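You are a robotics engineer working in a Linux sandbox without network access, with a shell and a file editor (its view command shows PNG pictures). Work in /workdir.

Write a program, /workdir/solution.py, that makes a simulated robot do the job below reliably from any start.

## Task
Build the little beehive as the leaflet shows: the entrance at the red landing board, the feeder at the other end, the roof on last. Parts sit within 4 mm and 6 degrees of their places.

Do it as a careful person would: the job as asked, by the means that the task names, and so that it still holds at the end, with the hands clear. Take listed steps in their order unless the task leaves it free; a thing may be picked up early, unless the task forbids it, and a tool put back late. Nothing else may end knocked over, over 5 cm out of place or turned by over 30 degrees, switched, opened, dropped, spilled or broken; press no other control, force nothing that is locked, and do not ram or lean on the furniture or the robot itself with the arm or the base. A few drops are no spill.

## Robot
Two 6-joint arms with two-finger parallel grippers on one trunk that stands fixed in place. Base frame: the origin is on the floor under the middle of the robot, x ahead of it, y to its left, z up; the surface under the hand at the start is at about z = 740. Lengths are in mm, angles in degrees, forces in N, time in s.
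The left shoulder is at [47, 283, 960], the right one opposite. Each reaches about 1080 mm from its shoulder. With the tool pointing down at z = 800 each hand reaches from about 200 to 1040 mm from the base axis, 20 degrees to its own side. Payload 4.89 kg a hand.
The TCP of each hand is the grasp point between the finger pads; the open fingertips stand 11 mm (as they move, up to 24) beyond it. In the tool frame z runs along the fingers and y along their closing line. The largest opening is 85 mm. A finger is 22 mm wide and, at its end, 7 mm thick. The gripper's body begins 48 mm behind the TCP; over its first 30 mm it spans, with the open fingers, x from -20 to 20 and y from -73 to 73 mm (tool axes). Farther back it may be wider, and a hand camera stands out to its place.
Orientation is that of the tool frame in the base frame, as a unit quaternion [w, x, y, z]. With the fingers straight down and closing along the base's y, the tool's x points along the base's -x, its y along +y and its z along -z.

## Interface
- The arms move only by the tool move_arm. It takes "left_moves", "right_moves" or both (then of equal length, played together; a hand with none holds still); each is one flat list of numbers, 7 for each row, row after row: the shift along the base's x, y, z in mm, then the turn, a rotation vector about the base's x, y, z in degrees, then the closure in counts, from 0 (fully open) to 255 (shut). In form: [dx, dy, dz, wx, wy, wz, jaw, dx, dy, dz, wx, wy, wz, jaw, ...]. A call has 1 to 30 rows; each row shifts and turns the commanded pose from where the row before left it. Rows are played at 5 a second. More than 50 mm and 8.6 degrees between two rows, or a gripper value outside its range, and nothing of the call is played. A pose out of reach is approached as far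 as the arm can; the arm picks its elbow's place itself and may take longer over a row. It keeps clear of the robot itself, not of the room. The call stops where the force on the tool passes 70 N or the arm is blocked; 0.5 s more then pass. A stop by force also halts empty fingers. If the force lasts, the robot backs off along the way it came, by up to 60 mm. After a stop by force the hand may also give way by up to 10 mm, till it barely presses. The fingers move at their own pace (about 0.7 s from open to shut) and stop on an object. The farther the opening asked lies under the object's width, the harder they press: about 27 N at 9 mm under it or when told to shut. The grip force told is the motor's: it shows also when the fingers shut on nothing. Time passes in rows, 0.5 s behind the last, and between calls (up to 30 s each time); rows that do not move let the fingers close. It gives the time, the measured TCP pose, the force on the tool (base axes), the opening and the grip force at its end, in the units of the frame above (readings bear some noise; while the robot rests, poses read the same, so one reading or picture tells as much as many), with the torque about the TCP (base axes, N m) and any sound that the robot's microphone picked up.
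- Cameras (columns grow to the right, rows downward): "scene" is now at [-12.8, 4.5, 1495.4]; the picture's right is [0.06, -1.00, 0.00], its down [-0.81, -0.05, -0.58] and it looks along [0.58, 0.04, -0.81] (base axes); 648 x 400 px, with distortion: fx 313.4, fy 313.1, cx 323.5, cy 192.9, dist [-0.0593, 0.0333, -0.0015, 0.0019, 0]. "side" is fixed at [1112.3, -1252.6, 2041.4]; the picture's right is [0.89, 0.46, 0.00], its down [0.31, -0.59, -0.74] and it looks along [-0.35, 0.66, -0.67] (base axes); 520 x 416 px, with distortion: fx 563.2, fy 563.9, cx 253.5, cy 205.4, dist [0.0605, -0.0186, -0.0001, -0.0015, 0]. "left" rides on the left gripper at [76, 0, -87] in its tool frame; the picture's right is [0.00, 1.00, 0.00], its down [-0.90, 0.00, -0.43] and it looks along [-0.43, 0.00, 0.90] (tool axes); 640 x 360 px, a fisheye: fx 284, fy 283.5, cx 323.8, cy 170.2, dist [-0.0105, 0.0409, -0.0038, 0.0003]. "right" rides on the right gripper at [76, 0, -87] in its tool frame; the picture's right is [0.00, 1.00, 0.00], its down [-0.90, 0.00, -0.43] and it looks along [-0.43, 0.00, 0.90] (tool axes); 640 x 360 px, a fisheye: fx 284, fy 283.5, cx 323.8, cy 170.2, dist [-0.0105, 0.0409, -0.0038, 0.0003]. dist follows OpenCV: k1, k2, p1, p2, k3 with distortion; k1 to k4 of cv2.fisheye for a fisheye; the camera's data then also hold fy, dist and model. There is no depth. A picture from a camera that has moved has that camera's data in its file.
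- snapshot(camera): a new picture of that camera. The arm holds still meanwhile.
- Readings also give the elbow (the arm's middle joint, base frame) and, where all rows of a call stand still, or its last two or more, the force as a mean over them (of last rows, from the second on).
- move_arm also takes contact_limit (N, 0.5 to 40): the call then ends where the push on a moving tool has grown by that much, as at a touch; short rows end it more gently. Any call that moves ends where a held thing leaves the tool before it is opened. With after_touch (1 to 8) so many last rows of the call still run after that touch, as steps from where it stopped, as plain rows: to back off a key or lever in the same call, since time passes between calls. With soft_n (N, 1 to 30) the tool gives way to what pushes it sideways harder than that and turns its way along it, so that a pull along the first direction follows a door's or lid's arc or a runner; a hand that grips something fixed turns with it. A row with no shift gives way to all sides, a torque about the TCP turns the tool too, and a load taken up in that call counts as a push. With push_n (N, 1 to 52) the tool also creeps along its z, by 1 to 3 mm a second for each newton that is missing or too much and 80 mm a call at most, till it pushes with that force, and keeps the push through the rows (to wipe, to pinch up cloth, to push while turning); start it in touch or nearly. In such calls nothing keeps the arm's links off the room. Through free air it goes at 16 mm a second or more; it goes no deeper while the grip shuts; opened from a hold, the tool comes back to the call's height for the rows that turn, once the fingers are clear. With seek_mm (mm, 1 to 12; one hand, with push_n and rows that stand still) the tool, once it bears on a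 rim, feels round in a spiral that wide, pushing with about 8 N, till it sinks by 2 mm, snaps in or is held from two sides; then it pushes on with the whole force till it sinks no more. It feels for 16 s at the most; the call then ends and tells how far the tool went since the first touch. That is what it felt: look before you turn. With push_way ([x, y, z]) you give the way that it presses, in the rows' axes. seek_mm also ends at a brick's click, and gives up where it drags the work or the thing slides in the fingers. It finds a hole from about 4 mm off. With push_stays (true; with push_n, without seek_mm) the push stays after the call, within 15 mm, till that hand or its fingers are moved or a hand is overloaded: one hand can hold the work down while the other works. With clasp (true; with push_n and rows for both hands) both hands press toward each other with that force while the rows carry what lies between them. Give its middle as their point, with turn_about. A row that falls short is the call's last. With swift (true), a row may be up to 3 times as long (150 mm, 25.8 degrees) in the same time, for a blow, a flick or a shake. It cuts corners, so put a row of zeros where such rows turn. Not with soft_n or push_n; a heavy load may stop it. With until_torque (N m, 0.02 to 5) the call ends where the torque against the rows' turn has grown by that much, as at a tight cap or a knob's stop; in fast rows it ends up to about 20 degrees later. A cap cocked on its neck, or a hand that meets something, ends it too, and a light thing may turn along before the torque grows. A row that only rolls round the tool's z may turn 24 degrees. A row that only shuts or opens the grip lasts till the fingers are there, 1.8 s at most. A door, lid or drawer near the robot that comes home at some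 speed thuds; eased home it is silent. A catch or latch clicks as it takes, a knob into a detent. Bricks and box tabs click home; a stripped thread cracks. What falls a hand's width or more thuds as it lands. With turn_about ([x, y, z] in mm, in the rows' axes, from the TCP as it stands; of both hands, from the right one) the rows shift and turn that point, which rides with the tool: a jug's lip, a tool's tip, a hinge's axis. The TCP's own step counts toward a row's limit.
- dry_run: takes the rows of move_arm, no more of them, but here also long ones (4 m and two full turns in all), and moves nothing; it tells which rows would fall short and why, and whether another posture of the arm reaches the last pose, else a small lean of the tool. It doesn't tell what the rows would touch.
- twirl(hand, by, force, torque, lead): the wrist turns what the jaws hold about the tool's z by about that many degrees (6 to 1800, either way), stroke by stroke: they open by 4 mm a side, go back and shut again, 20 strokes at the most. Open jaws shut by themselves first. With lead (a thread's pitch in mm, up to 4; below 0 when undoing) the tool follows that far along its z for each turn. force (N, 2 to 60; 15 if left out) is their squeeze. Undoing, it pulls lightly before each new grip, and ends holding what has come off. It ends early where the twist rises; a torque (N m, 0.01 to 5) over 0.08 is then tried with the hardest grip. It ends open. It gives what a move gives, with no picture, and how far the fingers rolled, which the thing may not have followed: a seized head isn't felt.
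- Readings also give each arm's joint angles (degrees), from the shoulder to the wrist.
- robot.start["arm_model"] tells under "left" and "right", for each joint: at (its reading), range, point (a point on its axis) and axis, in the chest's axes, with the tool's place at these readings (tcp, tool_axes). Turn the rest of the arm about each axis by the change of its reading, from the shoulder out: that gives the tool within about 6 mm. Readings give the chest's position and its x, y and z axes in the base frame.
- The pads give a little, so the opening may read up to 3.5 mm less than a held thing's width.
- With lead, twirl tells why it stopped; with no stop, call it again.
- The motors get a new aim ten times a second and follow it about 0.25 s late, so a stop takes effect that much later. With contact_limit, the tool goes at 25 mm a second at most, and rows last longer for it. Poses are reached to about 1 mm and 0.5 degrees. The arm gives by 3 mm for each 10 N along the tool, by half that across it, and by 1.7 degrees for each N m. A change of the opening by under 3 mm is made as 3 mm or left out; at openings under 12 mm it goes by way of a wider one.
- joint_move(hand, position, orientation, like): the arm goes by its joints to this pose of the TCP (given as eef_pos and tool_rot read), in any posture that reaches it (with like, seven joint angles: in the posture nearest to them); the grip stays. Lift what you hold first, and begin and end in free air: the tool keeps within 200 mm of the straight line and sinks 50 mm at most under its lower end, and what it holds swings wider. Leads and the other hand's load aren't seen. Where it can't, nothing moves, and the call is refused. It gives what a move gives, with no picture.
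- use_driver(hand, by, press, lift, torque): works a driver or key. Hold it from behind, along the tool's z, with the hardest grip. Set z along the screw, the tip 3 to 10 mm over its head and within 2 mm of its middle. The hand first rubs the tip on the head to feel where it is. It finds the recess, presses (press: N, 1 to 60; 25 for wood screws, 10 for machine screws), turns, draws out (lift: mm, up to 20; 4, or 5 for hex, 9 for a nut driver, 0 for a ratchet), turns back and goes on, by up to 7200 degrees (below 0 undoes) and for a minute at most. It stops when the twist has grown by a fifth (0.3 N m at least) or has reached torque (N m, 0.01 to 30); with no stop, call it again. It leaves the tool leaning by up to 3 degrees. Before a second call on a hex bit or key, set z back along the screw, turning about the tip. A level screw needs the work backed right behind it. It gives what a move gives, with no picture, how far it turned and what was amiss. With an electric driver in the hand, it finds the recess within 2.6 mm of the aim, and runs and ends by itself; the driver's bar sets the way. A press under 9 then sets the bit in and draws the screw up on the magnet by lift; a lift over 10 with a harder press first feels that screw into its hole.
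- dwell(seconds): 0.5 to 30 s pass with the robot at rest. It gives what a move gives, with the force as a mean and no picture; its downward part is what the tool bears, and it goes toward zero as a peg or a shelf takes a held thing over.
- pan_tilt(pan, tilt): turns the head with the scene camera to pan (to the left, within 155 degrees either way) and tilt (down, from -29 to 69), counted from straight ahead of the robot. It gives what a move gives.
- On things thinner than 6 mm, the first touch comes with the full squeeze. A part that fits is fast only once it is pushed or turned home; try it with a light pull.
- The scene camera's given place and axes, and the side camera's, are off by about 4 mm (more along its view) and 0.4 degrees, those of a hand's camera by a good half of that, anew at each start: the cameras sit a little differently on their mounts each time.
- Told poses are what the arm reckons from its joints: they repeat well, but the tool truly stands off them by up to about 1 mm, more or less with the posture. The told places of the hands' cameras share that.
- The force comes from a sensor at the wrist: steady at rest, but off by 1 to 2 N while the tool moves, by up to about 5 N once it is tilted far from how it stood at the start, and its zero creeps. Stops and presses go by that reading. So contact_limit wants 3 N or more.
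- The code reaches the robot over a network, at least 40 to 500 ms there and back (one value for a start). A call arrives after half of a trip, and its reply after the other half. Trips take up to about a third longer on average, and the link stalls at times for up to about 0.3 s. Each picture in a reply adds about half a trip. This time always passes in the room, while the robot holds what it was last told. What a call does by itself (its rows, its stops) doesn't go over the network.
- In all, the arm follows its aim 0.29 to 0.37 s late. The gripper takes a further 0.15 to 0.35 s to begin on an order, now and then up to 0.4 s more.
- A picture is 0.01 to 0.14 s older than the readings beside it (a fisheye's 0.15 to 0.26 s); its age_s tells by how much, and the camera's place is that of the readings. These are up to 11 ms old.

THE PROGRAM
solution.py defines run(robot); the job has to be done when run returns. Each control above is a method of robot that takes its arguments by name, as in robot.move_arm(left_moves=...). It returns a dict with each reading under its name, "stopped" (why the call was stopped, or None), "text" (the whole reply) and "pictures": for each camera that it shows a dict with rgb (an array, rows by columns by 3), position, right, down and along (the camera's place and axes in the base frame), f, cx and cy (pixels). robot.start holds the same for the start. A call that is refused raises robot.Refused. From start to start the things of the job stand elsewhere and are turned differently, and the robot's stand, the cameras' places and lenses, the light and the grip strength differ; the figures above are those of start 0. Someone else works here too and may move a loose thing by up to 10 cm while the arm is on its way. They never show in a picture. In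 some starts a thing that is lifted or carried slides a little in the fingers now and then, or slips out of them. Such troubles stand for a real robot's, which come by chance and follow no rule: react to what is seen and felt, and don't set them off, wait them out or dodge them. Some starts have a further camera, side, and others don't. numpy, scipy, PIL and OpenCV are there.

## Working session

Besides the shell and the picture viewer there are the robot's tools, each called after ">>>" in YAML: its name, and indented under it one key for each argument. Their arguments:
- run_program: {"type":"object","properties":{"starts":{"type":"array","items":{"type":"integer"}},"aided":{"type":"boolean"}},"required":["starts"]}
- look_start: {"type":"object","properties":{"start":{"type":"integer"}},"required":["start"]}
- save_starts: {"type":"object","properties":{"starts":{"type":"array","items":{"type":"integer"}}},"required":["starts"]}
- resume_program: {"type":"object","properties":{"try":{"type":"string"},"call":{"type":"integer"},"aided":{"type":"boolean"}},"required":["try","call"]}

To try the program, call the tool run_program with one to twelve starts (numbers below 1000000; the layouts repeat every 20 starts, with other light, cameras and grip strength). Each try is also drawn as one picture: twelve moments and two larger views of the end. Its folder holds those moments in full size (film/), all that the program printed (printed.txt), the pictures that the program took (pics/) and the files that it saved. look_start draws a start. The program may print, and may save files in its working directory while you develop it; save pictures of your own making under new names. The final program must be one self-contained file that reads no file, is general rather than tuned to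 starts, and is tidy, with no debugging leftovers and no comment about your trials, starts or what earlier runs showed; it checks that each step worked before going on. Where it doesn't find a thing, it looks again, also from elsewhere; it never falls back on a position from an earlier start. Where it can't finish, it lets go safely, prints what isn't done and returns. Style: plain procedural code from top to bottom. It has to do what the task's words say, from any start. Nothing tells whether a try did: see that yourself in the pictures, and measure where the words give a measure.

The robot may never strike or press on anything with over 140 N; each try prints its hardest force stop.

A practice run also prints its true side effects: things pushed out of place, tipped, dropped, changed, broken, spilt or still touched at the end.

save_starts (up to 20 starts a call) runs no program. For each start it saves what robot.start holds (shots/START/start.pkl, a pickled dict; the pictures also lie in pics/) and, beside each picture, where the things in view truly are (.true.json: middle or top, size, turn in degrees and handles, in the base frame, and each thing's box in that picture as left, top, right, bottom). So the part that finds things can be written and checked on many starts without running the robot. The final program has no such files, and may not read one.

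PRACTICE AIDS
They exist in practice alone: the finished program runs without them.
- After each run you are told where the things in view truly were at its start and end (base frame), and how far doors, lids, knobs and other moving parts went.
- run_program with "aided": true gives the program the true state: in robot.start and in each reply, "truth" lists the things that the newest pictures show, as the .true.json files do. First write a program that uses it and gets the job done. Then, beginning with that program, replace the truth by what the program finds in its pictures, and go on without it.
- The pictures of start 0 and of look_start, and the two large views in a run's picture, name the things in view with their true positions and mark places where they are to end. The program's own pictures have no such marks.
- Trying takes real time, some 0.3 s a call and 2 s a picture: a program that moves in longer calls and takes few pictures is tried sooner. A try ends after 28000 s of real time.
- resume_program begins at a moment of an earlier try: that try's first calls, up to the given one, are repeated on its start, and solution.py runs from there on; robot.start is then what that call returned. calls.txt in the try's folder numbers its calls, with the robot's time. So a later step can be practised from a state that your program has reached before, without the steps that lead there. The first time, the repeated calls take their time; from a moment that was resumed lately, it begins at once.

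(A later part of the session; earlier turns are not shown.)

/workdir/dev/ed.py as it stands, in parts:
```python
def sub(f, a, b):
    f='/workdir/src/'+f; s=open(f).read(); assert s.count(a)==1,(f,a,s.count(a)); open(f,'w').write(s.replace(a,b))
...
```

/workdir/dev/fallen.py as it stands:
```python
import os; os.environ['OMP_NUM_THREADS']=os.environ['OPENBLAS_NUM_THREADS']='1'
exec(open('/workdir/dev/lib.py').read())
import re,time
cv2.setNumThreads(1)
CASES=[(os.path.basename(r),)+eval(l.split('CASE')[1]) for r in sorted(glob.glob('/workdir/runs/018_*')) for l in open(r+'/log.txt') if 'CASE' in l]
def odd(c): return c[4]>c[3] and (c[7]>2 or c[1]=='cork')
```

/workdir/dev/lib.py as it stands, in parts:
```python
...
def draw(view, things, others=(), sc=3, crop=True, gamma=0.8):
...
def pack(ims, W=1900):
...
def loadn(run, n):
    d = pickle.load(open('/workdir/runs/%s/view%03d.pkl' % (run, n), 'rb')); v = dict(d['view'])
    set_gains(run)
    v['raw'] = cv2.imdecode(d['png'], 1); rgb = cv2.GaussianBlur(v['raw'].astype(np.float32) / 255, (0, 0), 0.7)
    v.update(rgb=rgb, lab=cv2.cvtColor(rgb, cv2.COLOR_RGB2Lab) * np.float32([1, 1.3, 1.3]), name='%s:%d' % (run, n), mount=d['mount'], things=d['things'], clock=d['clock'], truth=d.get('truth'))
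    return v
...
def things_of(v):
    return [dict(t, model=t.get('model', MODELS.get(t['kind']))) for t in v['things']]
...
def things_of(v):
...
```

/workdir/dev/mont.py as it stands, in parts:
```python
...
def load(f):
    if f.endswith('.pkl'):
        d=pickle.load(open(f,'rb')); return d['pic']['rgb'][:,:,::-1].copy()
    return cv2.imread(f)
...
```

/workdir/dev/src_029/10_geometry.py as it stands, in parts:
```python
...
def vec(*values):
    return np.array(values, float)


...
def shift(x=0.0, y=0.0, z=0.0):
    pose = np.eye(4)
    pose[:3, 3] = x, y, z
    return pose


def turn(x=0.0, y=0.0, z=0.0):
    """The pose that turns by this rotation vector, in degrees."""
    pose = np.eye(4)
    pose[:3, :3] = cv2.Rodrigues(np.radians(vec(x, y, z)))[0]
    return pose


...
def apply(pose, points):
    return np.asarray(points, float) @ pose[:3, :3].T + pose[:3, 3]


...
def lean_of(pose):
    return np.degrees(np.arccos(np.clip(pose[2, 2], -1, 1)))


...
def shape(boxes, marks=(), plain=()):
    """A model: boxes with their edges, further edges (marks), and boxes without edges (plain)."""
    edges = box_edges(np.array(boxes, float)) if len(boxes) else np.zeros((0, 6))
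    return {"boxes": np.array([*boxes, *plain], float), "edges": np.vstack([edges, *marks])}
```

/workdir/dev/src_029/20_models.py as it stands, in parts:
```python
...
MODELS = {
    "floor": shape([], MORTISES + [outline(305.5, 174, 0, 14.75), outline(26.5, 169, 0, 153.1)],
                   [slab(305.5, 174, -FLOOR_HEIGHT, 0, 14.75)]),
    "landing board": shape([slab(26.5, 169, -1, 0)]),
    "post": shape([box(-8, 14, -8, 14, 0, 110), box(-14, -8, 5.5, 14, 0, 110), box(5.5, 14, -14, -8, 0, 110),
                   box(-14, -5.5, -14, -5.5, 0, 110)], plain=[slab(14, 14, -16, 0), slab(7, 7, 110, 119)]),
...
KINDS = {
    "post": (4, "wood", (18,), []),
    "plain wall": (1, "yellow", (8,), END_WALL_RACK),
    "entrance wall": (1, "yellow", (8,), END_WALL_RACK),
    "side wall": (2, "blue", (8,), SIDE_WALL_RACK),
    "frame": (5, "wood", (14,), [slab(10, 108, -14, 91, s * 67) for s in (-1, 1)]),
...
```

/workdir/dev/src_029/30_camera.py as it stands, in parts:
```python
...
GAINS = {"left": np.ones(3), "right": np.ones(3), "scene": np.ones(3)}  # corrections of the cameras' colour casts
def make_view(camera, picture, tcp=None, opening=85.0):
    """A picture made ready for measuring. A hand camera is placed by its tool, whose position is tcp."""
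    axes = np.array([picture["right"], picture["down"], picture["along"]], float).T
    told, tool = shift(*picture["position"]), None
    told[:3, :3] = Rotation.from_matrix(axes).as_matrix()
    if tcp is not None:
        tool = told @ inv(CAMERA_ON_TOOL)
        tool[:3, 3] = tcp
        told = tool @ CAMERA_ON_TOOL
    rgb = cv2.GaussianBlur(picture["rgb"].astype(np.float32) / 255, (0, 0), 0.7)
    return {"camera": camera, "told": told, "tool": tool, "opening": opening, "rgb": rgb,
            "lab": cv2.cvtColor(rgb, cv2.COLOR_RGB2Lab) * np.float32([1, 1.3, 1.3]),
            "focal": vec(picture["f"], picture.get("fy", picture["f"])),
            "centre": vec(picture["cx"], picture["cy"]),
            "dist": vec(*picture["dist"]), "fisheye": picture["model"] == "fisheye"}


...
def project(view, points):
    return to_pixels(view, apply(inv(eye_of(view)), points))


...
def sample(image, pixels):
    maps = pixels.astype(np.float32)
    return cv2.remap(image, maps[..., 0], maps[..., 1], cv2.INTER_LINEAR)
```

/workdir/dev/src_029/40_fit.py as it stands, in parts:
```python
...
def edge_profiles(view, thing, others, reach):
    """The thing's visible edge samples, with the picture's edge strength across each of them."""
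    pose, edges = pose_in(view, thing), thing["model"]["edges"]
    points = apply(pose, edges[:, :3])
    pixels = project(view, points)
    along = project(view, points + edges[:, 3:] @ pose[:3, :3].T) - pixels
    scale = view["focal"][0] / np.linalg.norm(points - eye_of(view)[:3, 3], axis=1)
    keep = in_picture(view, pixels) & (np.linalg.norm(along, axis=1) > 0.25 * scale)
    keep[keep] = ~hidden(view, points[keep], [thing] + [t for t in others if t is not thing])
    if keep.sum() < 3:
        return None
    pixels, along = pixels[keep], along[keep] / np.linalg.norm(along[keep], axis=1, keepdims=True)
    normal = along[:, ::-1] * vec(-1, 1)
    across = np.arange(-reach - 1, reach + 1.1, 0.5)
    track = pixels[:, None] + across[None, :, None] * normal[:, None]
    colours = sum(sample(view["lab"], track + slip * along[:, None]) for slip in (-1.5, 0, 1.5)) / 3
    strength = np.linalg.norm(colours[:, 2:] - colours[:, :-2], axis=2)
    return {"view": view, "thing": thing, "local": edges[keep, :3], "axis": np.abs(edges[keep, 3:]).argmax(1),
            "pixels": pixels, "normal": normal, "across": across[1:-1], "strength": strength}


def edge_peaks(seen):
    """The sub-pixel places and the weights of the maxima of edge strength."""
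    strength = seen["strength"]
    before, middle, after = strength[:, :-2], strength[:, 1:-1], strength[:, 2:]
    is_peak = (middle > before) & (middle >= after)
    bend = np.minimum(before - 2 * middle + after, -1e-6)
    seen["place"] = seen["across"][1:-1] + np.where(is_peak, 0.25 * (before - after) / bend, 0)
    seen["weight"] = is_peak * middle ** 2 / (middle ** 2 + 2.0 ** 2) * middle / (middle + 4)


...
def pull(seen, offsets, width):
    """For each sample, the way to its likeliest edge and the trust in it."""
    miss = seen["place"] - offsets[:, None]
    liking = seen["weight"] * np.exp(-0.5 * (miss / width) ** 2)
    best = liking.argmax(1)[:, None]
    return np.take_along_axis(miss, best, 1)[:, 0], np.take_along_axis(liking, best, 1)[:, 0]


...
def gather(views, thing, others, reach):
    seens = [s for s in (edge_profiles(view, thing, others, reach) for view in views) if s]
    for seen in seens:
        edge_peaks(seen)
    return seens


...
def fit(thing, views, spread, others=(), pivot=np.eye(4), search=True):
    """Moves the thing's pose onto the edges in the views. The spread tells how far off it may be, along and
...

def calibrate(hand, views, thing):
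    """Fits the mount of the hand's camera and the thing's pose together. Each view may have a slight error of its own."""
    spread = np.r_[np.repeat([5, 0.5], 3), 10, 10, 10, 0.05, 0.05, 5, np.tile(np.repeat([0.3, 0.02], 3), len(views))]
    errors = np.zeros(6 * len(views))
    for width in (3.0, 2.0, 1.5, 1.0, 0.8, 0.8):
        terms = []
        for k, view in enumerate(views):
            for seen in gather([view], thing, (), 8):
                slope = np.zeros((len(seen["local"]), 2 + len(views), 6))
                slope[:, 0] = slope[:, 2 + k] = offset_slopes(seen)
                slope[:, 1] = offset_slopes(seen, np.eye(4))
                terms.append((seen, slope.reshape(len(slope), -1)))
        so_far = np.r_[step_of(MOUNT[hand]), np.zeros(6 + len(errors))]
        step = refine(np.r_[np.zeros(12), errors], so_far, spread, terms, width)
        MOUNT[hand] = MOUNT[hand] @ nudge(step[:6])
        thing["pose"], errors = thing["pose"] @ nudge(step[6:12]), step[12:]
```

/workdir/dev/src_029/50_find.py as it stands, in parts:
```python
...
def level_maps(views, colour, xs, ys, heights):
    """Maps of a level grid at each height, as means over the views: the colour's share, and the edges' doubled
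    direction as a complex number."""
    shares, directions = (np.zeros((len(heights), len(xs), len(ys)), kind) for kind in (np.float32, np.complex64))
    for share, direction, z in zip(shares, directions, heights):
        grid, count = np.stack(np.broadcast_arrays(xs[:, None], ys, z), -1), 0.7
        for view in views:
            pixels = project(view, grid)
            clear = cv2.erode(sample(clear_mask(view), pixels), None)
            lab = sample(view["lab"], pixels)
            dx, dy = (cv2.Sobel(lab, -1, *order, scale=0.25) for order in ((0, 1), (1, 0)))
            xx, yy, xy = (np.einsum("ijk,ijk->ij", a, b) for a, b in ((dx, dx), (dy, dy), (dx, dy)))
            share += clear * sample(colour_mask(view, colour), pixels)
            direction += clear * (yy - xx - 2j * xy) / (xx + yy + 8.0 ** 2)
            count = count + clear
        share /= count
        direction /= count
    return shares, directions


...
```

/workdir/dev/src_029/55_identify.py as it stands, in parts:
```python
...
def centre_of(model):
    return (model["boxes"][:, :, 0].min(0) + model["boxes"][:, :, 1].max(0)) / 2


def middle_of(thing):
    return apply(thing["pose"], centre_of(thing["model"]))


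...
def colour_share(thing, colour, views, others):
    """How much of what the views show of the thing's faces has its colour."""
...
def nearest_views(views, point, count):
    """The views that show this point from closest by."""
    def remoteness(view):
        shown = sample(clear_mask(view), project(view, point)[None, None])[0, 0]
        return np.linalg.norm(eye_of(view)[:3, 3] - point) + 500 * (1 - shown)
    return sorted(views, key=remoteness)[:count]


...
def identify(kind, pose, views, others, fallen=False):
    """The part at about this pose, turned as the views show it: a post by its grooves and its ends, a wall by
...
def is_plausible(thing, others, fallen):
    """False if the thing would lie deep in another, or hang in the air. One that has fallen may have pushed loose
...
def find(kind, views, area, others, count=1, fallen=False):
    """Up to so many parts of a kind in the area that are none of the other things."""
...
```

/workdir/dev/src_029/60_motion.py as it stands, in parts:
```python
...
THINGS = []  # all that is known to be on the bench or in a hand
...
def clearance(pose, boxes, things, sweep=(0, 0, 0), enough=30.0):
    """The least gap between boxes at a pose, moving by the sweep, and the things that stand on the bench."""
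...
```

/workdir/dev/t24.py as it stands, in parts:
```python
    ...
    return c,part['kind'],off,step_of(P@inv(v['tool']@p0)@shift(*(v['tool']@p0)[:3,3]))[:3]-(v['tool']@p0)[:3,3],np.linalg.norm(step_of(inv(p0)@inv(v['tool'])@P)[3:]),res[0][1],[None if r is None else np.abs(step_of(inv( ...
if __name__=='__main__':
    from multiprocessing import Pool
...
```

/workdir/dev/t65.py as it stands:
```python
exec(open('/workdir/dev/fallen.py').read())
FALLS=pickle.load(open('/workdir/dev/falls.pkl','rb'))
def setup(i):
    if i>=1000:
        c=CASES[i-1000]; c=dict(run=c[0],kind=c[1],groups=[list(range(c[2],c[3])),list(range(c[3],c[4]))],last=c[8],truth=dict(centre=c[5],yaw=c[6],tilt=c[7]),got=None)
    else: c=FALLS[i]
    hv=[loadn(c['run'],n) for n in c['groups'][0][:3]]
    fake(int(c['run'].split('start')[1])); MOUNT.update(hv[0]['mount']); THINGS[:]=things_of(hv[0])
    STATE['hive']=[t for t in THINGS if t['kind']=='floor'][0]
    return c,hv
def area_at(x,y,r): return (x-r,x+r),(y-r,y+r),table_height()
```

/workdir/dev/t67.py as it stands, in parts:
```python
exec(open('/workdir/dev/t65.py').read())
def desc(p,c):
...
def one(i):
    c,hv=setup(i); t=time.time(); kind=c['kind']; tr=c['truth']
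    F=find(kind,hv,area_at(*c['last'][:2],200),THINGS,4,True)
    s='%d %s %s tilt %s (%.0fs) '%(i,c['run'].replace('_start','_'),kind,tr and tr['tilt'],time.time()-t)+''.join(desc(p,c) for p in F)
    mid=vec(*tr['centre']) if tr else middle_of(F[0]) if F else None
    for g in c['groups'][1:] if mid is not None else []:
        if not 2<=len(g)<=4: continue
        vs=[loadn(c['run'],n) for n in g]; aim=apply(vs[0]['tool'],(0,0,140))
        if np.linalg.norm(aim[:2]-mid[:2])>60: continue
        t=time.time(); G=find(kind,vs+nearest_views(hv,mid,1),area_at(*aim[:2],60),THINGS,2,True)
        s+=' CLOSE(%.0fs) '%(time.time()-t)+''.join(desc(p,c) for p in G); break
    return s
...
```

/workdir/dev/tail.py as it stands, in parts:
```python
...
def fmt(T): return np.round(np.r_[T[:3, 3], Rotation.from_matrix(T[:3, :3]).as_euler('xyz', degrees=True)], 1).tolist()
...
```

```bash
cd /workdir && python - <<'E'
exec(open('/workdir/dev/ed.py').read())
sub('30_camera.py','''            "lab": cv2.cvtColor(rgb, cv2.COLOR_RGB2Lab) * np.float32([1, 1.3, 1.3]),
''','''            "lab": cv2.cvtColor(rgb, cv2.COLOR_RGB2Lab) * np.float32([1, 1.3, 1.3]),
            "unclaimed": np.ones(rgb.shape[:2], np.float32),
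''')
sub('40_fit.py','''            "pixels": pixels, "normal": normal, "across": across[1:-1], "strength": strength}''','''            "pixels": pixels, "normal": normal, "across": across[1:-1], "strength": strength,
            "unclaimed": sample(view["unclaimed"], track[:, 2:-2])}''')
sub('40_fit.py','''    seen["weight"] = is_peak * middle ** 2''','''    seen["weight"] = is_peak * seen["unclaimed"] * middle ** 2''')
sub('40_fit.py','''def calibrate(hand''','''def claim_edges(view, things):
    """Marks the edges in the view that these things account for, so that they count for nothing else."""
    for thing in things:
        model = MODELS.get("lying " + thing["kind"], thing["model"])
        for seen in gather([view], dict(thing, model=model), things, 4) if thing["hand"] in (None, view["camera"]) else ():
            miss, trust = pull(seen, np.zeros(len(seen["pixels"])), 1.5)
            middles = seen["pixels"] + miss[:, None] * seen["normal"]
            halves = seen["normal"][:, ::-1] * vec(-1, 1) * 4 * seen["scale"][:, None]
            strokes = np.stack([middles - halves, middles + halves], 1)[trust > 0.35]
            cv2.polylines(view["unclaimed"], np.int32(8 * strokes), False, 0, 2, shift=3)
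    return view


def calibrate(hand''')
sub('40_fit.py','''            "unclaimed": sample(view["unclaimed"], track[:, 2:-2])}''','''            "scale": scale[keep], "unclaimed": sample(view["unclaimed"], track[:, 2:-2])}''')
sub('50_find.py','''            direction += clear * (yy''','''            direction += clear * cv2.erode(sample(view["unclaimed"], pixels), None) * (yy''')
E
grep -n "def loadn" -A12 dev/lib.py; grep -n "def things_of" -A8 dev/lib.py
```

```text
101:def loadn(run, n):
102-    d = pickle.load(open('/workdir/runs/%s/view%03d.pkl' % (run, n), 'rb')); v = dict(d['view'])
103-    set_gains(run)
104-    v['raw'] = cv2.imdecode(d['png'], 1); rgb = cv2.GaussianBlur(v['raw'].astype(np.float32) / 255, (0, 0), 0.7)
105-    v.update(rgb=rgb, lab=cv2.cvtColor(rgb, cv2.COLOR_RGB2Lab) * np.float32([1, 1.3, 1.3]), name='%s:%d' % (run, n), mount=d['mount'], things=d['things'], clock=d['clock'], truth=d.get('truth'))
106-    return v
107-def ray(v, px):
108-    px = vec(639-px[0], 359-px[1]); from scipy.optimize import least_squares
109-    r = least_squares(lambda a: to_pixels(v, vec(a[0], a[1], 1))-px, [0.01, 0.01]).x
110-    E = eye_of(v); return E[:3, 3], unit(E[:3, :3]@vec(*r, 1))
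111-def onz(v, px, z=740):
112-    o, d = ray(v, px); return o+d*(z-o[2])/d[2]
113-def tri(*obs):
118:def things_of(v):
119-    return [dict(t, model=t.get('model', MODELS.get(t['kind']))) for t in v['things']]
120-class FakeRobot: pass
121-def fake(start):
122-    r = FakeRobot(); r.start = pickle.load(open('/workdir/shots/%d/start.pkl' % (start % 20), 'rb')); g = dict(GAINS); begin(r); GAINS.update(g); return r
123-def topmap(things, centre, half=220, sc=2, extra=()):
124-    im = np.full((int(2*half*sc),)*2+(3,), 255, np.uint8)
125-    def px(P): return np.c_[(half-(P[:, 1]-centre[1]))*sc, (half-(P[:, 0]-centre[0]))*sc].astype(np.int32)
126-    cols = {'slide': (0, 0, 255), 'feeder': (0, 160, 0), 'leaflet': (128, 128, 128), 'side wall': (255, 0, 0), 'floor': (0, 120, 200)}
--
134:def things_of(v):
135-    th = _things_of(v); hive = [t for t in th if t['kind'] == 'floor']
136-    for t in th:
137-        if t['kind'] == 'rack' and 'holds' not in t:
138-            n = np.ptp(t['model']['boxes'][0, 0]); y = t['pose'][1, 3] - hive[0]['pose'][1, 3]
139-            t['holds'] = 'side wall' if n > 200 else 'frame' if n < 100 else 'plain wall' if y > 310 else 'entrance wall'
140-            t['model'] = shape([], plain=KINDS[t['holds']][3])
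141-    return th
```

```bash
cd /workdir && sed -i "s/name='%s:%d' % (run, n), mount=d\['mount'\]/unclaimed=np.ones(rgb.shape[:2], np.float32), name='%s:%d' % (run, n), mount=d['mount']/" dev/lib.py && cat > dev/t70.py <<'E'
exec(open('/workdir/dev/t65.py').read())
# t70.py ids: the finder on the high views, and the close check of each guess, with claimed edges (and without)
def desc(p,c):
    t=c['truth']
    return '[%.2f off %s L%.0f]'%(p['match'],'%.0f'%np.linalg.norm(middle_of(p)-t['centre']) if t else np.round(middle_of(p)).tolist(),lean_of(p['pose']))
def one(i):
    c,hv=setup(i); t=time.time(); kind=c['kind']; tr=c['truth']
    raw=[dict(v,unclaimed=v['unclaimed'].copy()) for v in hv]
    hv=[claim_edges(v,THINGS) for v in hv]
    F=find(kind,hv,area_at(*c['last'][:2],200),THINGS,3,True) if not os.environ.get('NOFAR') else []
    s='%d %s %s tilt %s (%.0fs) '%(i,c['run'].replace('_start','_'),kind,tr and tr['tilt'],time.time()-t)+''.join(desc(p,c) for p in F)
    for g in [g for g in c['groups'][1:] if 2<=len(g)<=4][:4]:
        vs=[loadn(c['run'],n) for n in g]; guess=things_of(vs[0])[-1]
        if guess['kind'] not in KINDS or len(things_of(vs[0]))!=len(THINGS)+1: continue
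        mid=middle_of(guess); a=vs+nearest_views(raw,mid,1)
        p=identify(kind,guess['pose'],a,THINGS,True); p=identify(kind,p['pose'],a,THINGS,True)
        b=[claim_edges(v,THINGS) for v in vs]+nearest_views(hv,mid,1)
        q=identify(kind,guess['pose'],b,THINGS,True); q=identify(kind,q['pose'],b,THINGS,True)
        s+=' | '+desc(p,c)+'>'+desc(q,c)
    return s
if __name__=='__main__':
    from multiprocessing import Pool
    with Pool(2) as P:
        for s in P.imap(one,[int(a) for a in sys.argv[1:]],1): print(s,flush=True)
E
python - <<'E'
exec(open('/workdir/dev/t65.py').read())
c,hv=setup(128); t=time.time(); vs=[claim_edges(v,THINGS) for v in hv+[loadn(c['run'],n) for n in (80,81,82)]]; print(time.time()-t)
cv2.imwrite('/workdir/v/a.png',pack([(v['raw'][:,:,::-1]*(0.0+v['unclaimed'][...,None])).astype(np.uint8)[::-1,::-1] for v in vs],1930))
E
timeout 550 python dev/t70.py 127 128 119 125 103 109 111 29
```

```text
0.4962193965911865
127 030_218 frame tilt 90 (75s) [0.35 off 1200 L29][0.25 off 1277 L21] | [0.06 off 1345 L27]>[0.07 off 1350 L27] | [0.21 off 1177 L149]>[0.06 off 1175 L147] | [0.15 off 1278 L42]>[0.07 off 1280 L49]
128 030_219 frame tilt 89 (63s) [0.27 off 41 L79] | [0.21 off 166 L3]>[0.10 off 167 L10]
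119 028_123 plain wall tilt 90 (40s) [0.74 off 1 L90][0.70 off 93 L2][0.30 off 45 L92] | [0.58 off 87 L5]>[0.41 off 89 L90]
125 028_131 plain wall tilt 80 (35s) [0.62 off 203 L1][0.53 off 3 L100][0.34 off 22 L96] | [0.47 off 197 L5]>[0.38 off 198 L90]
103 025_24 frame tilt 90 (56s) [0.30 off 69 L32][0.29 off 252 L90] | [0.16 off 299 L28]>[0.07 off 295 L26] | [0.17 off 267 L88]>[0.07 off 266 L88] | [0.12 off 161 L28]>[0.03 off 161 L32] | [0.26 off 261 L11]>[0.08 off 267 L10]
109 025_31 frame tilt 75 (55s) [0.42 off 285 L4][0.41 off 269 L9][0.39 off 237 L5] | [0.14 off 221 L29]>[0.06 off 218 L13] | [0.20 off 207 L23]>[0.08 off 197 L7] | [0.08 off 245 L4]>[0.08 off 243 L6] | [0.14 off 266 L19]>[0.16 off 270 L15]
111 025_33 frame tilt 90 (78s) [0.46 off 3 L90][0.40 off 384 L5][0.32 off 367 L4] | [0.39 off 1 L90]>[0.38 off 1 L90]
29 020_0 frame tilt 0 (55s)  | [0.12 off 467 L10]>[0.06 off 466 L2] | [0.53 off 1 L0]>[0.52 off 1 L0]
```

View /workdir/v/a.png

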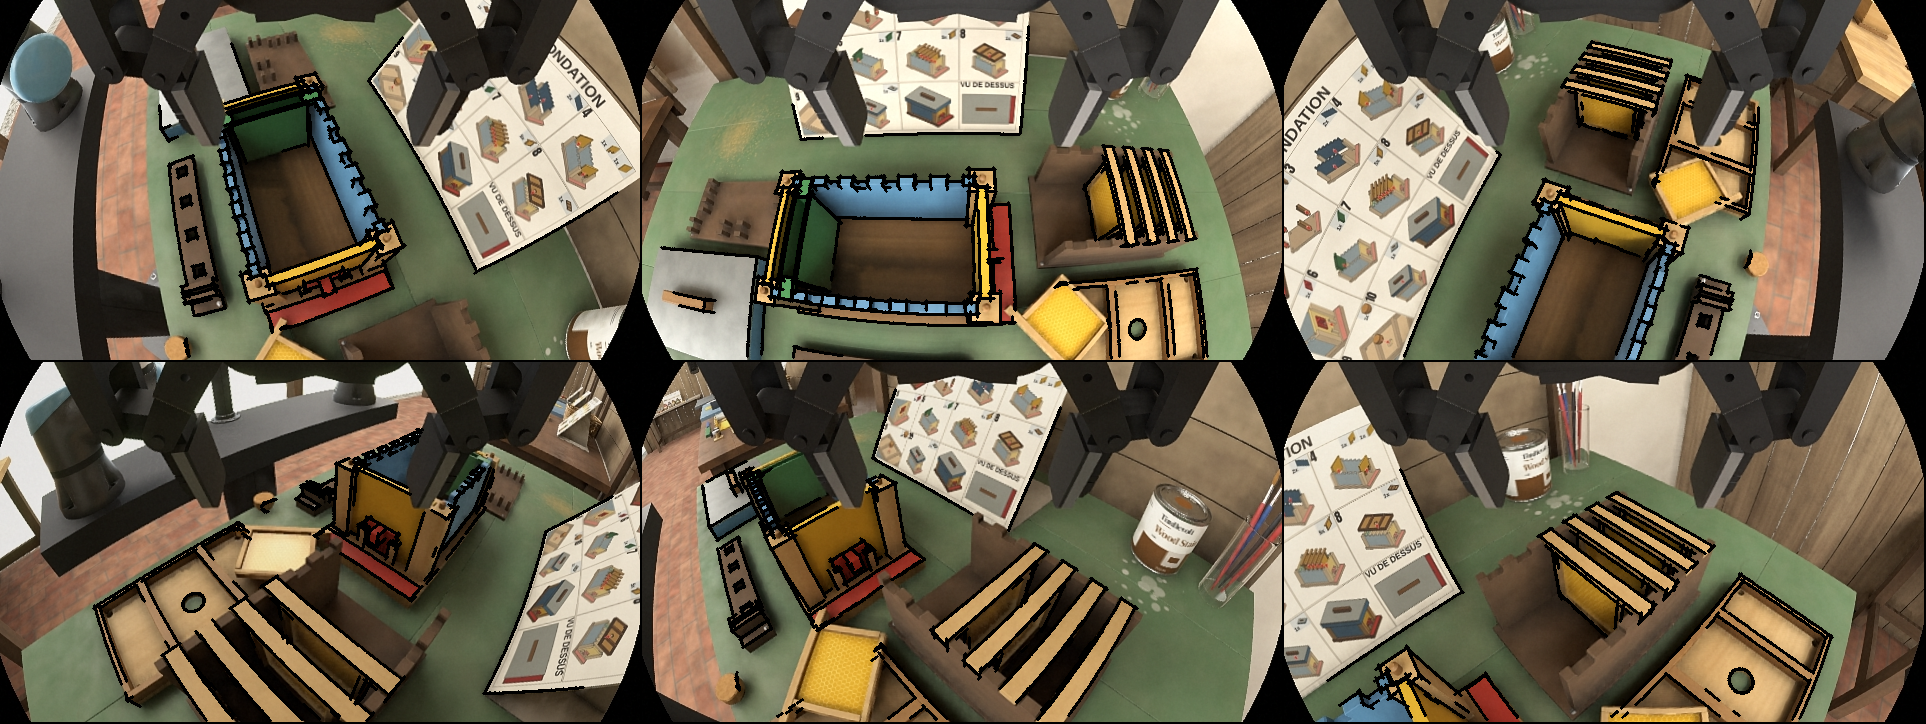

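```bash
cd /workdir && cat > dev/t71.py <<'E'
exec(open('/workdir/dev/t65.py').read())
ims=[]
for i in map(int,sys.argv[1:]):
    c,hv=setup(i); kind=c['kind']
    hv=[claim_edges(v,THINGS) for v in hv]
    F=find(kind,hv,area_at(*c['last'][:2],200),THINGS,3,True); print(i,c['truth'],[(fmt(p['pose']),round(p['match'],2)) for p in F])
    for v in hv:
        v['raw']=(v['raw']*(0.3+0.7*v['unclaimed'][...,None])).astype(np.uint8); ims.append(draw(v,F,THINGS,sc=1,crop=False))
cv2.imwrite('/workdir/v/a.png',pack(ims,1930))
E
timeout 550 python dev/t71.py 109 111 103 29 | cut -c1-500
```

```text
109 {'name': 'comb frame', 'centre': [468.0, 155.0, 892.0], 'size': [16.0, 144.0, 92.0], 'yaw': -30.0, 'tilt': 75, 'foot_top_z': [855.0, 929.0]} [([235.45, 25.94, 750.54, 0.83, 3.83, -92.55], np.float64(0.42)), ([223.42, 244.63, 755.97, 9.22, -0.51, 89.77], np.float64(0.41)), ([255.76, 58.33, 789.5, 1.91, 4.96, 92.56], np.float64(0.39))]
111 {'name': 'comb frame', 'centre': [596.0, 37.0, 748.0], 'size': [16.0, 144.0, 92.0], 'yaw': 102.0, 'tilt': 90, 'foot_top_z': [740.0, 756.0]} [([587.2, 80.79, 745.42, 89.51, -0.36, 11.56], np.float64(0.46)), ([247.02, 189.44, 773.07, 3.43, -2.96, 87.88], np.float64(0.4)), ([247.38, -64.6, 772.29, -4.16, 0.08, -90.17], np.float64(0.32))]
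103 {'name': 'comb frame', 'centre': [630.0, 26.0, 772.0], 'size': [16.0, 144.0, 92.0], 'yaw': -48.0, 'tilt': 90, 'foot_top_z': [764.0, 780.0]} [([670.2, 38.69, 794.92, 11.51, 30.17, -95.08], np.float64(0.3)), ([483.75, -190.65, 841.25, 90.69, -51.96, 83.92], np.float64(0.29))]
29 {'name': 'comb frame', 'centre': [602.0, -369.0, 800.0], 'size': [16.0, 144.0, 92.0], 'yaw': -90.0, 'tilt': 0, 'foot_top_z': [754.0, 846.0]} []
```

View /workdir/v/a.png

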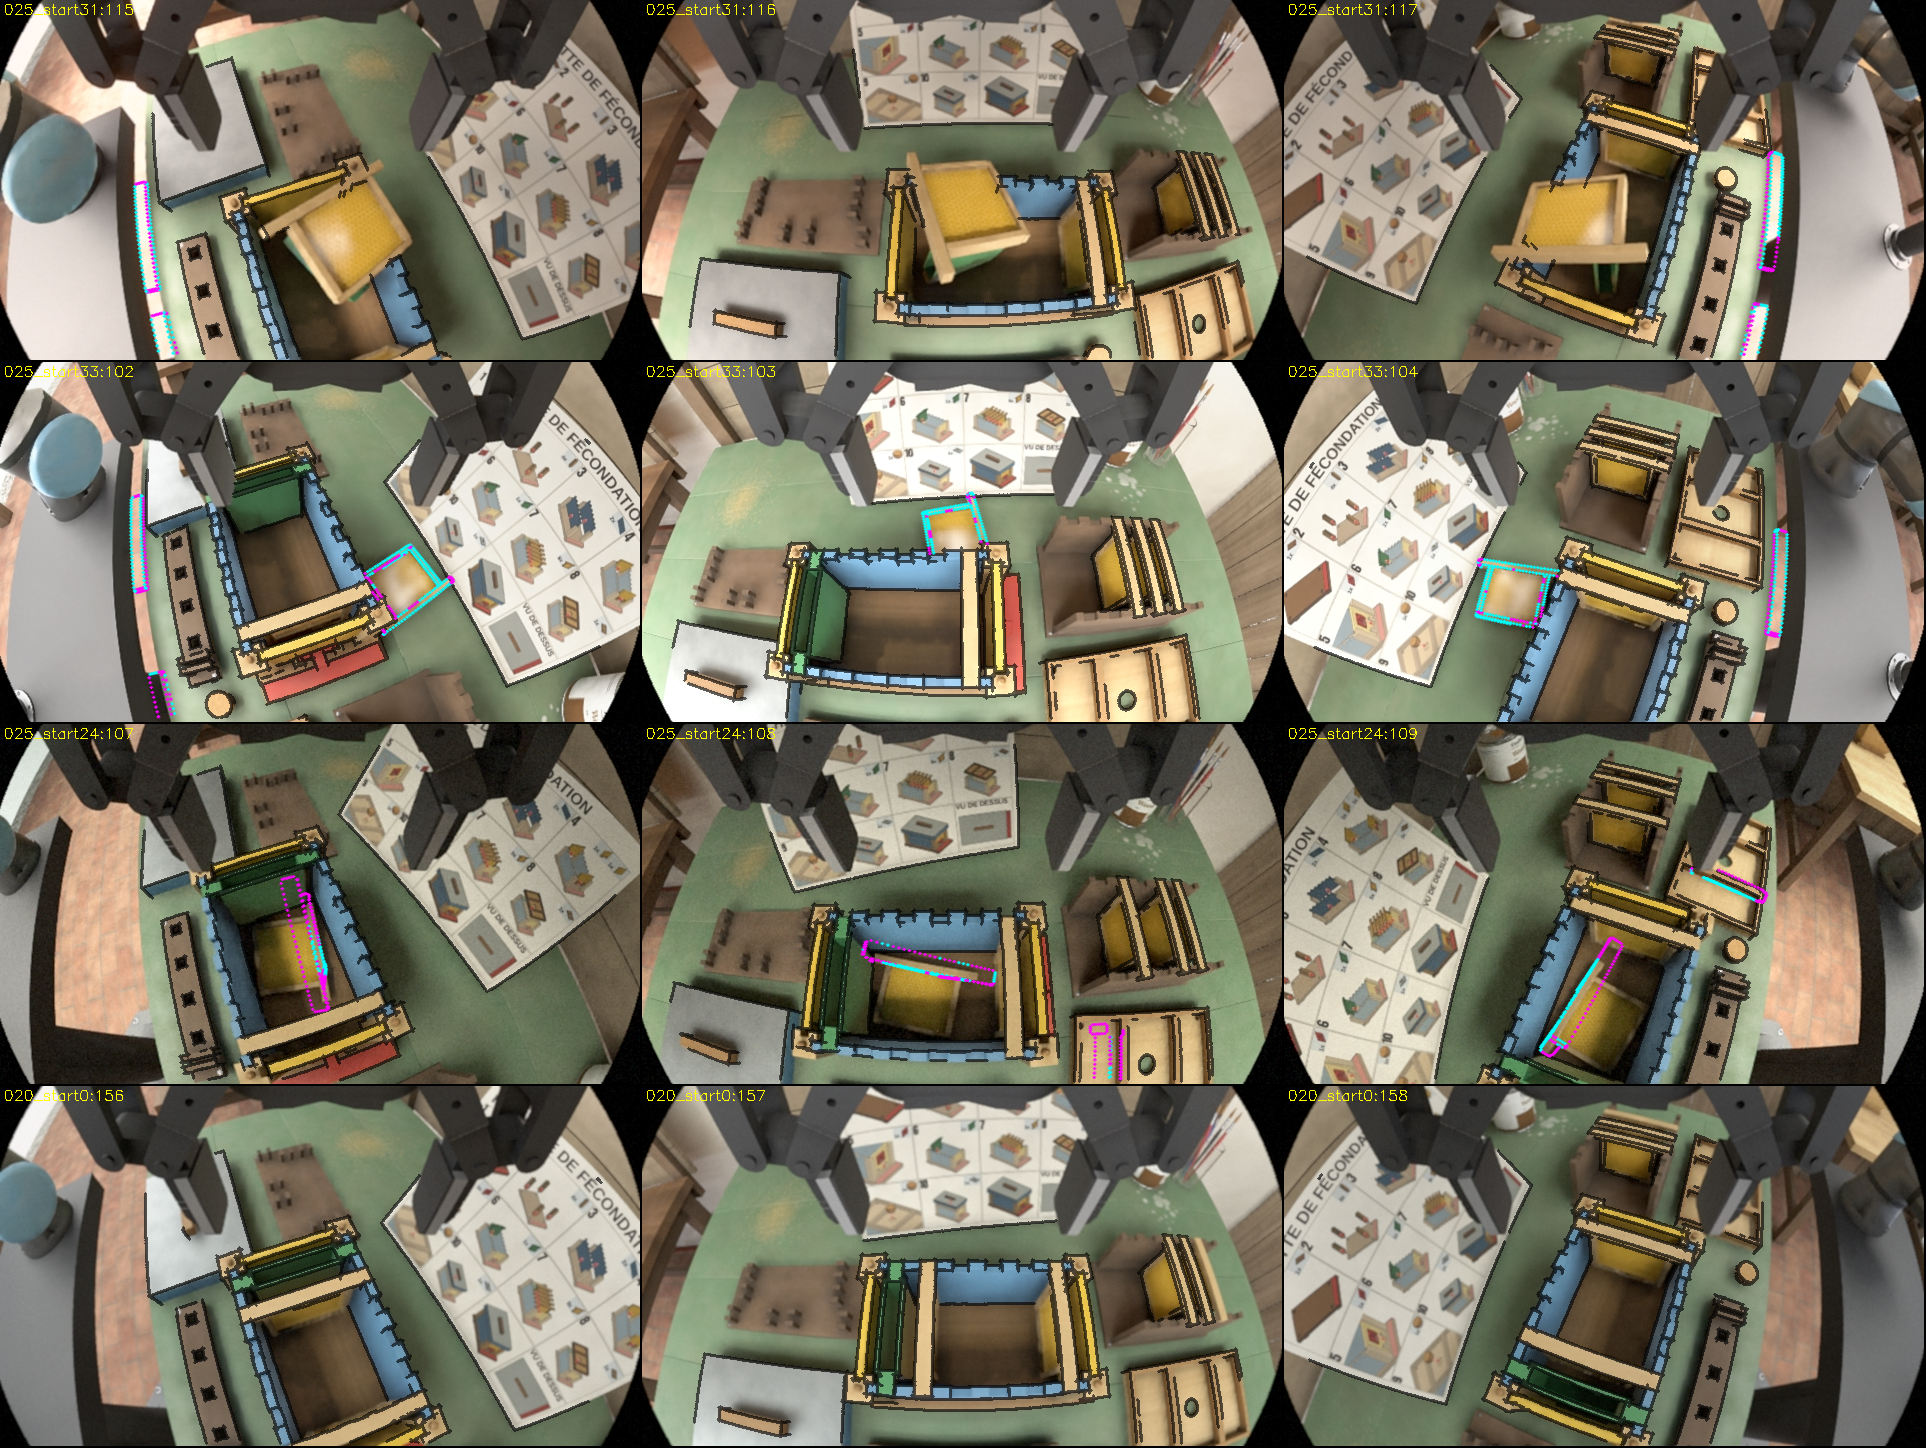

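```bash
cd /workdir && cat > dev/t72.py <<'E'
exec(open('/workdir/dev/t65.py').read())
def one(i):
    c,hv=setup(i); kind=c['kind']; tr=c['truth']; hv=[claim_edges(v,THINGS) for v in hv]; out=[]
    for yaw in range(0,360,10):
      for dt in ((0,) if tr['tilt']>86 else (-1,1)):
        T=shift(*tr['centre'])@turn(z=yaw)@turn(x=90+dt*(90-tr['tilt']))@shift(*-centre_of(MODELS[kind])); out.append(identify(kind,T,hv,THINGS,True))
    p=max(out,key=lambda p:fit(dict(p),hv,(.1,)*6,THINGS,search=False).mean())
    s=fit(dict(p),hv,(.1,)*6,THINGS,search=False)
    r='%d %s match %.2f sup %.2f n %d share %.2f plaus %s clear %s'%(i,fmt(p['pose']),p['match'],s.mean(),len(s),colour_share(p,'wood',hv,THINGS),is_plausible(p,THINGS,True),[(t['kind'],round(clearance(p['pose'],p['model']['boxes'],[t]))) for t in THINGS if clearance(p['pose'],p['model']['boxes'],[t])<5])
    pts=apply(p['pose'],[(x,y,87.5) for x in (-50,-20,20,50) for y in (8*np.sign(p['pose'][2,1]),)]+[(x,0,45) for x in (-30,0,30)])
    for v in hv[1:2]:
        hsv=cv2.cvtColor(v['rgb']*np.float32(GAINS[v['camera']]),cv2.COLOR_RGB2HSV); r+='\n'+str(np.round(sample(hsv,project(v,pts)[None])[0],2).tolist())
    return re.sub(r'(\.\d\d)\d+',r'\1',r)
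if __name__=='__main__':
    from multiprocessing import Pool
    with Pool(2) as P:
        for s in P.imap(one,[int(a) for a in sys.argv[1:]],1): print(s,flush=True)
E
timeout 550 python dev/t72.py 103 109 111 128; python - <<'E'
import pickle
F=pickle.load(open('/workdir/dev/falls.pkl','rb'))
for i,f in enumerate(F):
    if f['kind']=='frame': t=f['truth']; print(i,f['run'],[round(x) for x in f['last'][:3]],t and ([round(x) for x in t['centre']],t['yaw'],t['tilt']),f['ok'])
E
```

```text
103 [584.63, 34.21, 770.23, 88.62, -1.54, 79.64] match 0.36 sup 0.36 n 693 share 0.98 plaus True clear [('floor', -2)]
[[35.34, 0.49, 0.67], [36.97, 0.46, 0.72], [35.49, 0.46, 0.70], [33.27, 0.46, 0.52], [41.59, 0.80, 0.33], [40.90, 0.82, 0.47], [40.88, 0.75, 0.55]]
109 [480.19, 114.54, 879.81, 71.52, -9.05, -161.18] match 0.26 sup 0.27 n 800 share 0.95 plaus True clear [('floor', 2)]
[[33.18, 0.56, 0.62], [33.45, 0.55, 0.63], [34.00, 0.54, 0.68], [34.49, 0.51, 0.73], [39.29, 0.76, 0.75], [39.72, 0.76, 0.81], [39.56, 0.77, 0.77]]
111 [587.2, 80.77, 745.41, 89.48, -0.35, 11.56] match 0.46 sup 0.46 n 488 share 0.97 plaus True clear [('table', -2), ('leaflet', 1)]
[[98.76, 0.14, 0.49], [33.38, 0.55, 0.70], [34.47, 0.52, 0.77], [35.13, 0.47, 0.93], [180.19, 0.15, 0.72], [34.09, 0.34, 0.99], [39.06, 0.76, 0.91]]
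128 [472.42, -258.66, 767.27, 86.49, -1.44, -139.24] match 0.46 sup 0.46 n 515 share 0.95 plaus True clear [('floor', -2), ('crown board', -3)]
[[33.70, 0.47, 0.97], [34.22, 0.47, 1.00], [34.06, 0.49, 1.01], [0.0, 0.0, 0.0], [47.49, 0.70, 1.02], [49.91, 0.67, 1.01], [47.22, 0.69, 1.02]]
28 020_start0 [536, -79, 912] ([603, -262, 800], -91.0, 0) True
29 020_start0 [535, 28, 913] ([602, -369, 800], -90.0, 0) True
37 020_start17 [485, -181, 913] ([559, -505, 800], -90.0, 0) True
38 020_start17 [485, -71, 914] ([553, -397, 800], -91.0, 0) True
44 020_start18 [532, -127, 912] ([597, -455, 800], -90.0, 0) True
45 020_start18 [528, -17, 913] ([606, -347, 800], -90.0, 0) True
54 020_start3 [434, -80, 913] ([502, -261, 800], -90.0, 0) True
55 020_start3 [435, 29, 914] ([496, -369, 800], -89.0, 0) True
94 025_start20 [602, -261, 865] ([601, -262, 800], -90.0, 0) True
98 025_start23 [497, -261, 865] ([494, -260, 800], -90.0, 0) True
103 025_start24 [651, -23, 912] ([630, 26, 772], -48.0, 90) False
105 025_start27 [518, -197, 912] ([485, -179, 828], -90.0, 0) True
109 025_start31 [434, 165, 912] ([468, 155, 892], -30.0, 75) False
111 025_start33 [453, 29, 912] ([596, 37, 748], 102.0, 90) True
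127 030_start218 [576, -278, 914] ([-446, -131, 8], -2.0, 90) True
128 030_start219 [536, -82, 913] ([443, -224, 771], 135.0, 89) True
```

```bash
cd /workdir && ls && ls dev src && wc -l src/*.py && diff -r src dev/src_029
```

```text
__pycache__
dev
pics
runs
shots
solution.py
src
start0
v
dev:
base0.py
build.sh
cal.pkl
cam0.py
cases
cm.py
colours.pkl
colours2.pkl
dv.py
dv2.py
ed.py
ev.py
fallen.py
falls.pkl
floorcol.pkl
hv.py
lib.py
mont.py
mount16.pkl
mv.py
sl.py
solution_016.py
solution_029.py
src_016
src_020
src_022
src_024
src_024b
src_025
src_027
src_029
st.py
sum.py
survey0.py
t1.py
t10.py
t11.py
t12.py
t13.py
t14.py
t15.py
t16.py
t17.py
t18.py
t19.py
t2.py
t20.py
t21.py
t22.py
t23.py
t24.py
t25.py
t26.py
t27.py
t28.py
t29.py
t3.py
t30.py
t31.py
t32.py
t33.py
t34.py
t35.py
t36.py
t4.py
t40.py
t41.py
t42.py
t43.py
t44.py
t45.py
t46.py
t47.py
t48.py
t49.py
t5.py
t50.py
t51.py
t52.py
t53.py
t54.py
t55.py
t56.py
t57.py
t58.py
t59.py
t6.py
t60.py
t61.py
t62.py
t63.py
t64.py
t65.py
t66.py
t67.py
t68.py
t69.py
t7.py
t70.py
t71.py
t72.py
t8.py
t9.py
tail.py
tail_dry.py
things.pkl
tr.py
x1.py
x2.py
x3.py
x4.py
x4a.py
x4b.py
x4c.py
x5.py
x5a.py
x6.py
x6a.py
x6b.py
x7.py

src:
00_head.py
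10_geometry.py
20_models.py
30_camera.py
40_fit.py
50_find.py
55_identify.py
60_motion.py
70_plan.py
75_survey.py
80_job.py
   14 src/00_head.py
  148 src/10_geometry.py
  105 src/20_models.py
   63 src/30_camera.py
  179 src/40_fit.py
  123 src/50_find.py
  182 src/55_identify.py
  225 src/60_motion.py
  189 src/70_plan.py
  173 src/75_survey.py
  373 src/80_job.py
 1774 total
diff -r src/30_camera.py dev/src_029/30_camera.py
20d19
<             "unclaimed": np.ones(rgb.shape[:2], np.float32),
diff -r src/40_fit.py dev/src_029/40_fit.py
55,56c55
<             "pixels": pixels, "normal": normal, "across": across[1:-1], "strength": strength,
<             "scale": scale[keep], "unclaimed": sample(view["unclaimed"], track[:, 2:-2])}
---
>             "pixels": pixels, "normal": normal, "across": across[1:-1], "strength": strength}
66c65
<     seen["weight"] = is_peak * seen["unclaimed"] * middle ** 2 / (middle ** 2 + 2.0 ** 2) * middle / (middle + 4)
---
>     seen["weight"] = is_peak * middle ** 2 / (middle ** 2 + 2.0 ** 2) * middle / (middle + 4)
147,159d145
< 
< 
< def claim_edges(view, things):
<     """Marks the edges in the view that these things account for, so that they count for nothing else."""
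<     for thing in things:
<         model = MODELS.get("lying " + thing["kind"], thing["model"])
<         for seen in gather([view], dict(thing, model=model), things, 4) if thing["hand"] in (None, view["camera"]) else ():
<             miss, trust = pull(seen, np.zeros(len(seen["pixels"])), 1.5)
<             middles = seen["pixels"] + miss[:, None] * seen["normal"]
<             halves = seen["normal"][:, ::-1] * vec(-1, 1) * 4 * seen["scale"][:, None]
<             strokes = np.stack([middles - halves, middles + halves], 1)[trust > 0.35]
<             cv2.polylines(view["unclaimed"], np.int32(8 * strokes), False, 0, 2, shift=3)
<     return view
diff -r src/50_find.py dev/src_029/50_find.py
63c63
<             direction += clear * cv2.erode(sample(view["unclaimed"], pixels), None) * (yy - xx - 2j * xy) / (xx + yy + 8.0 ** 2)
---
>             direction += clear * (yy - xx - 2j * xy) / (xx + yy + 8.0 ** 2)
```

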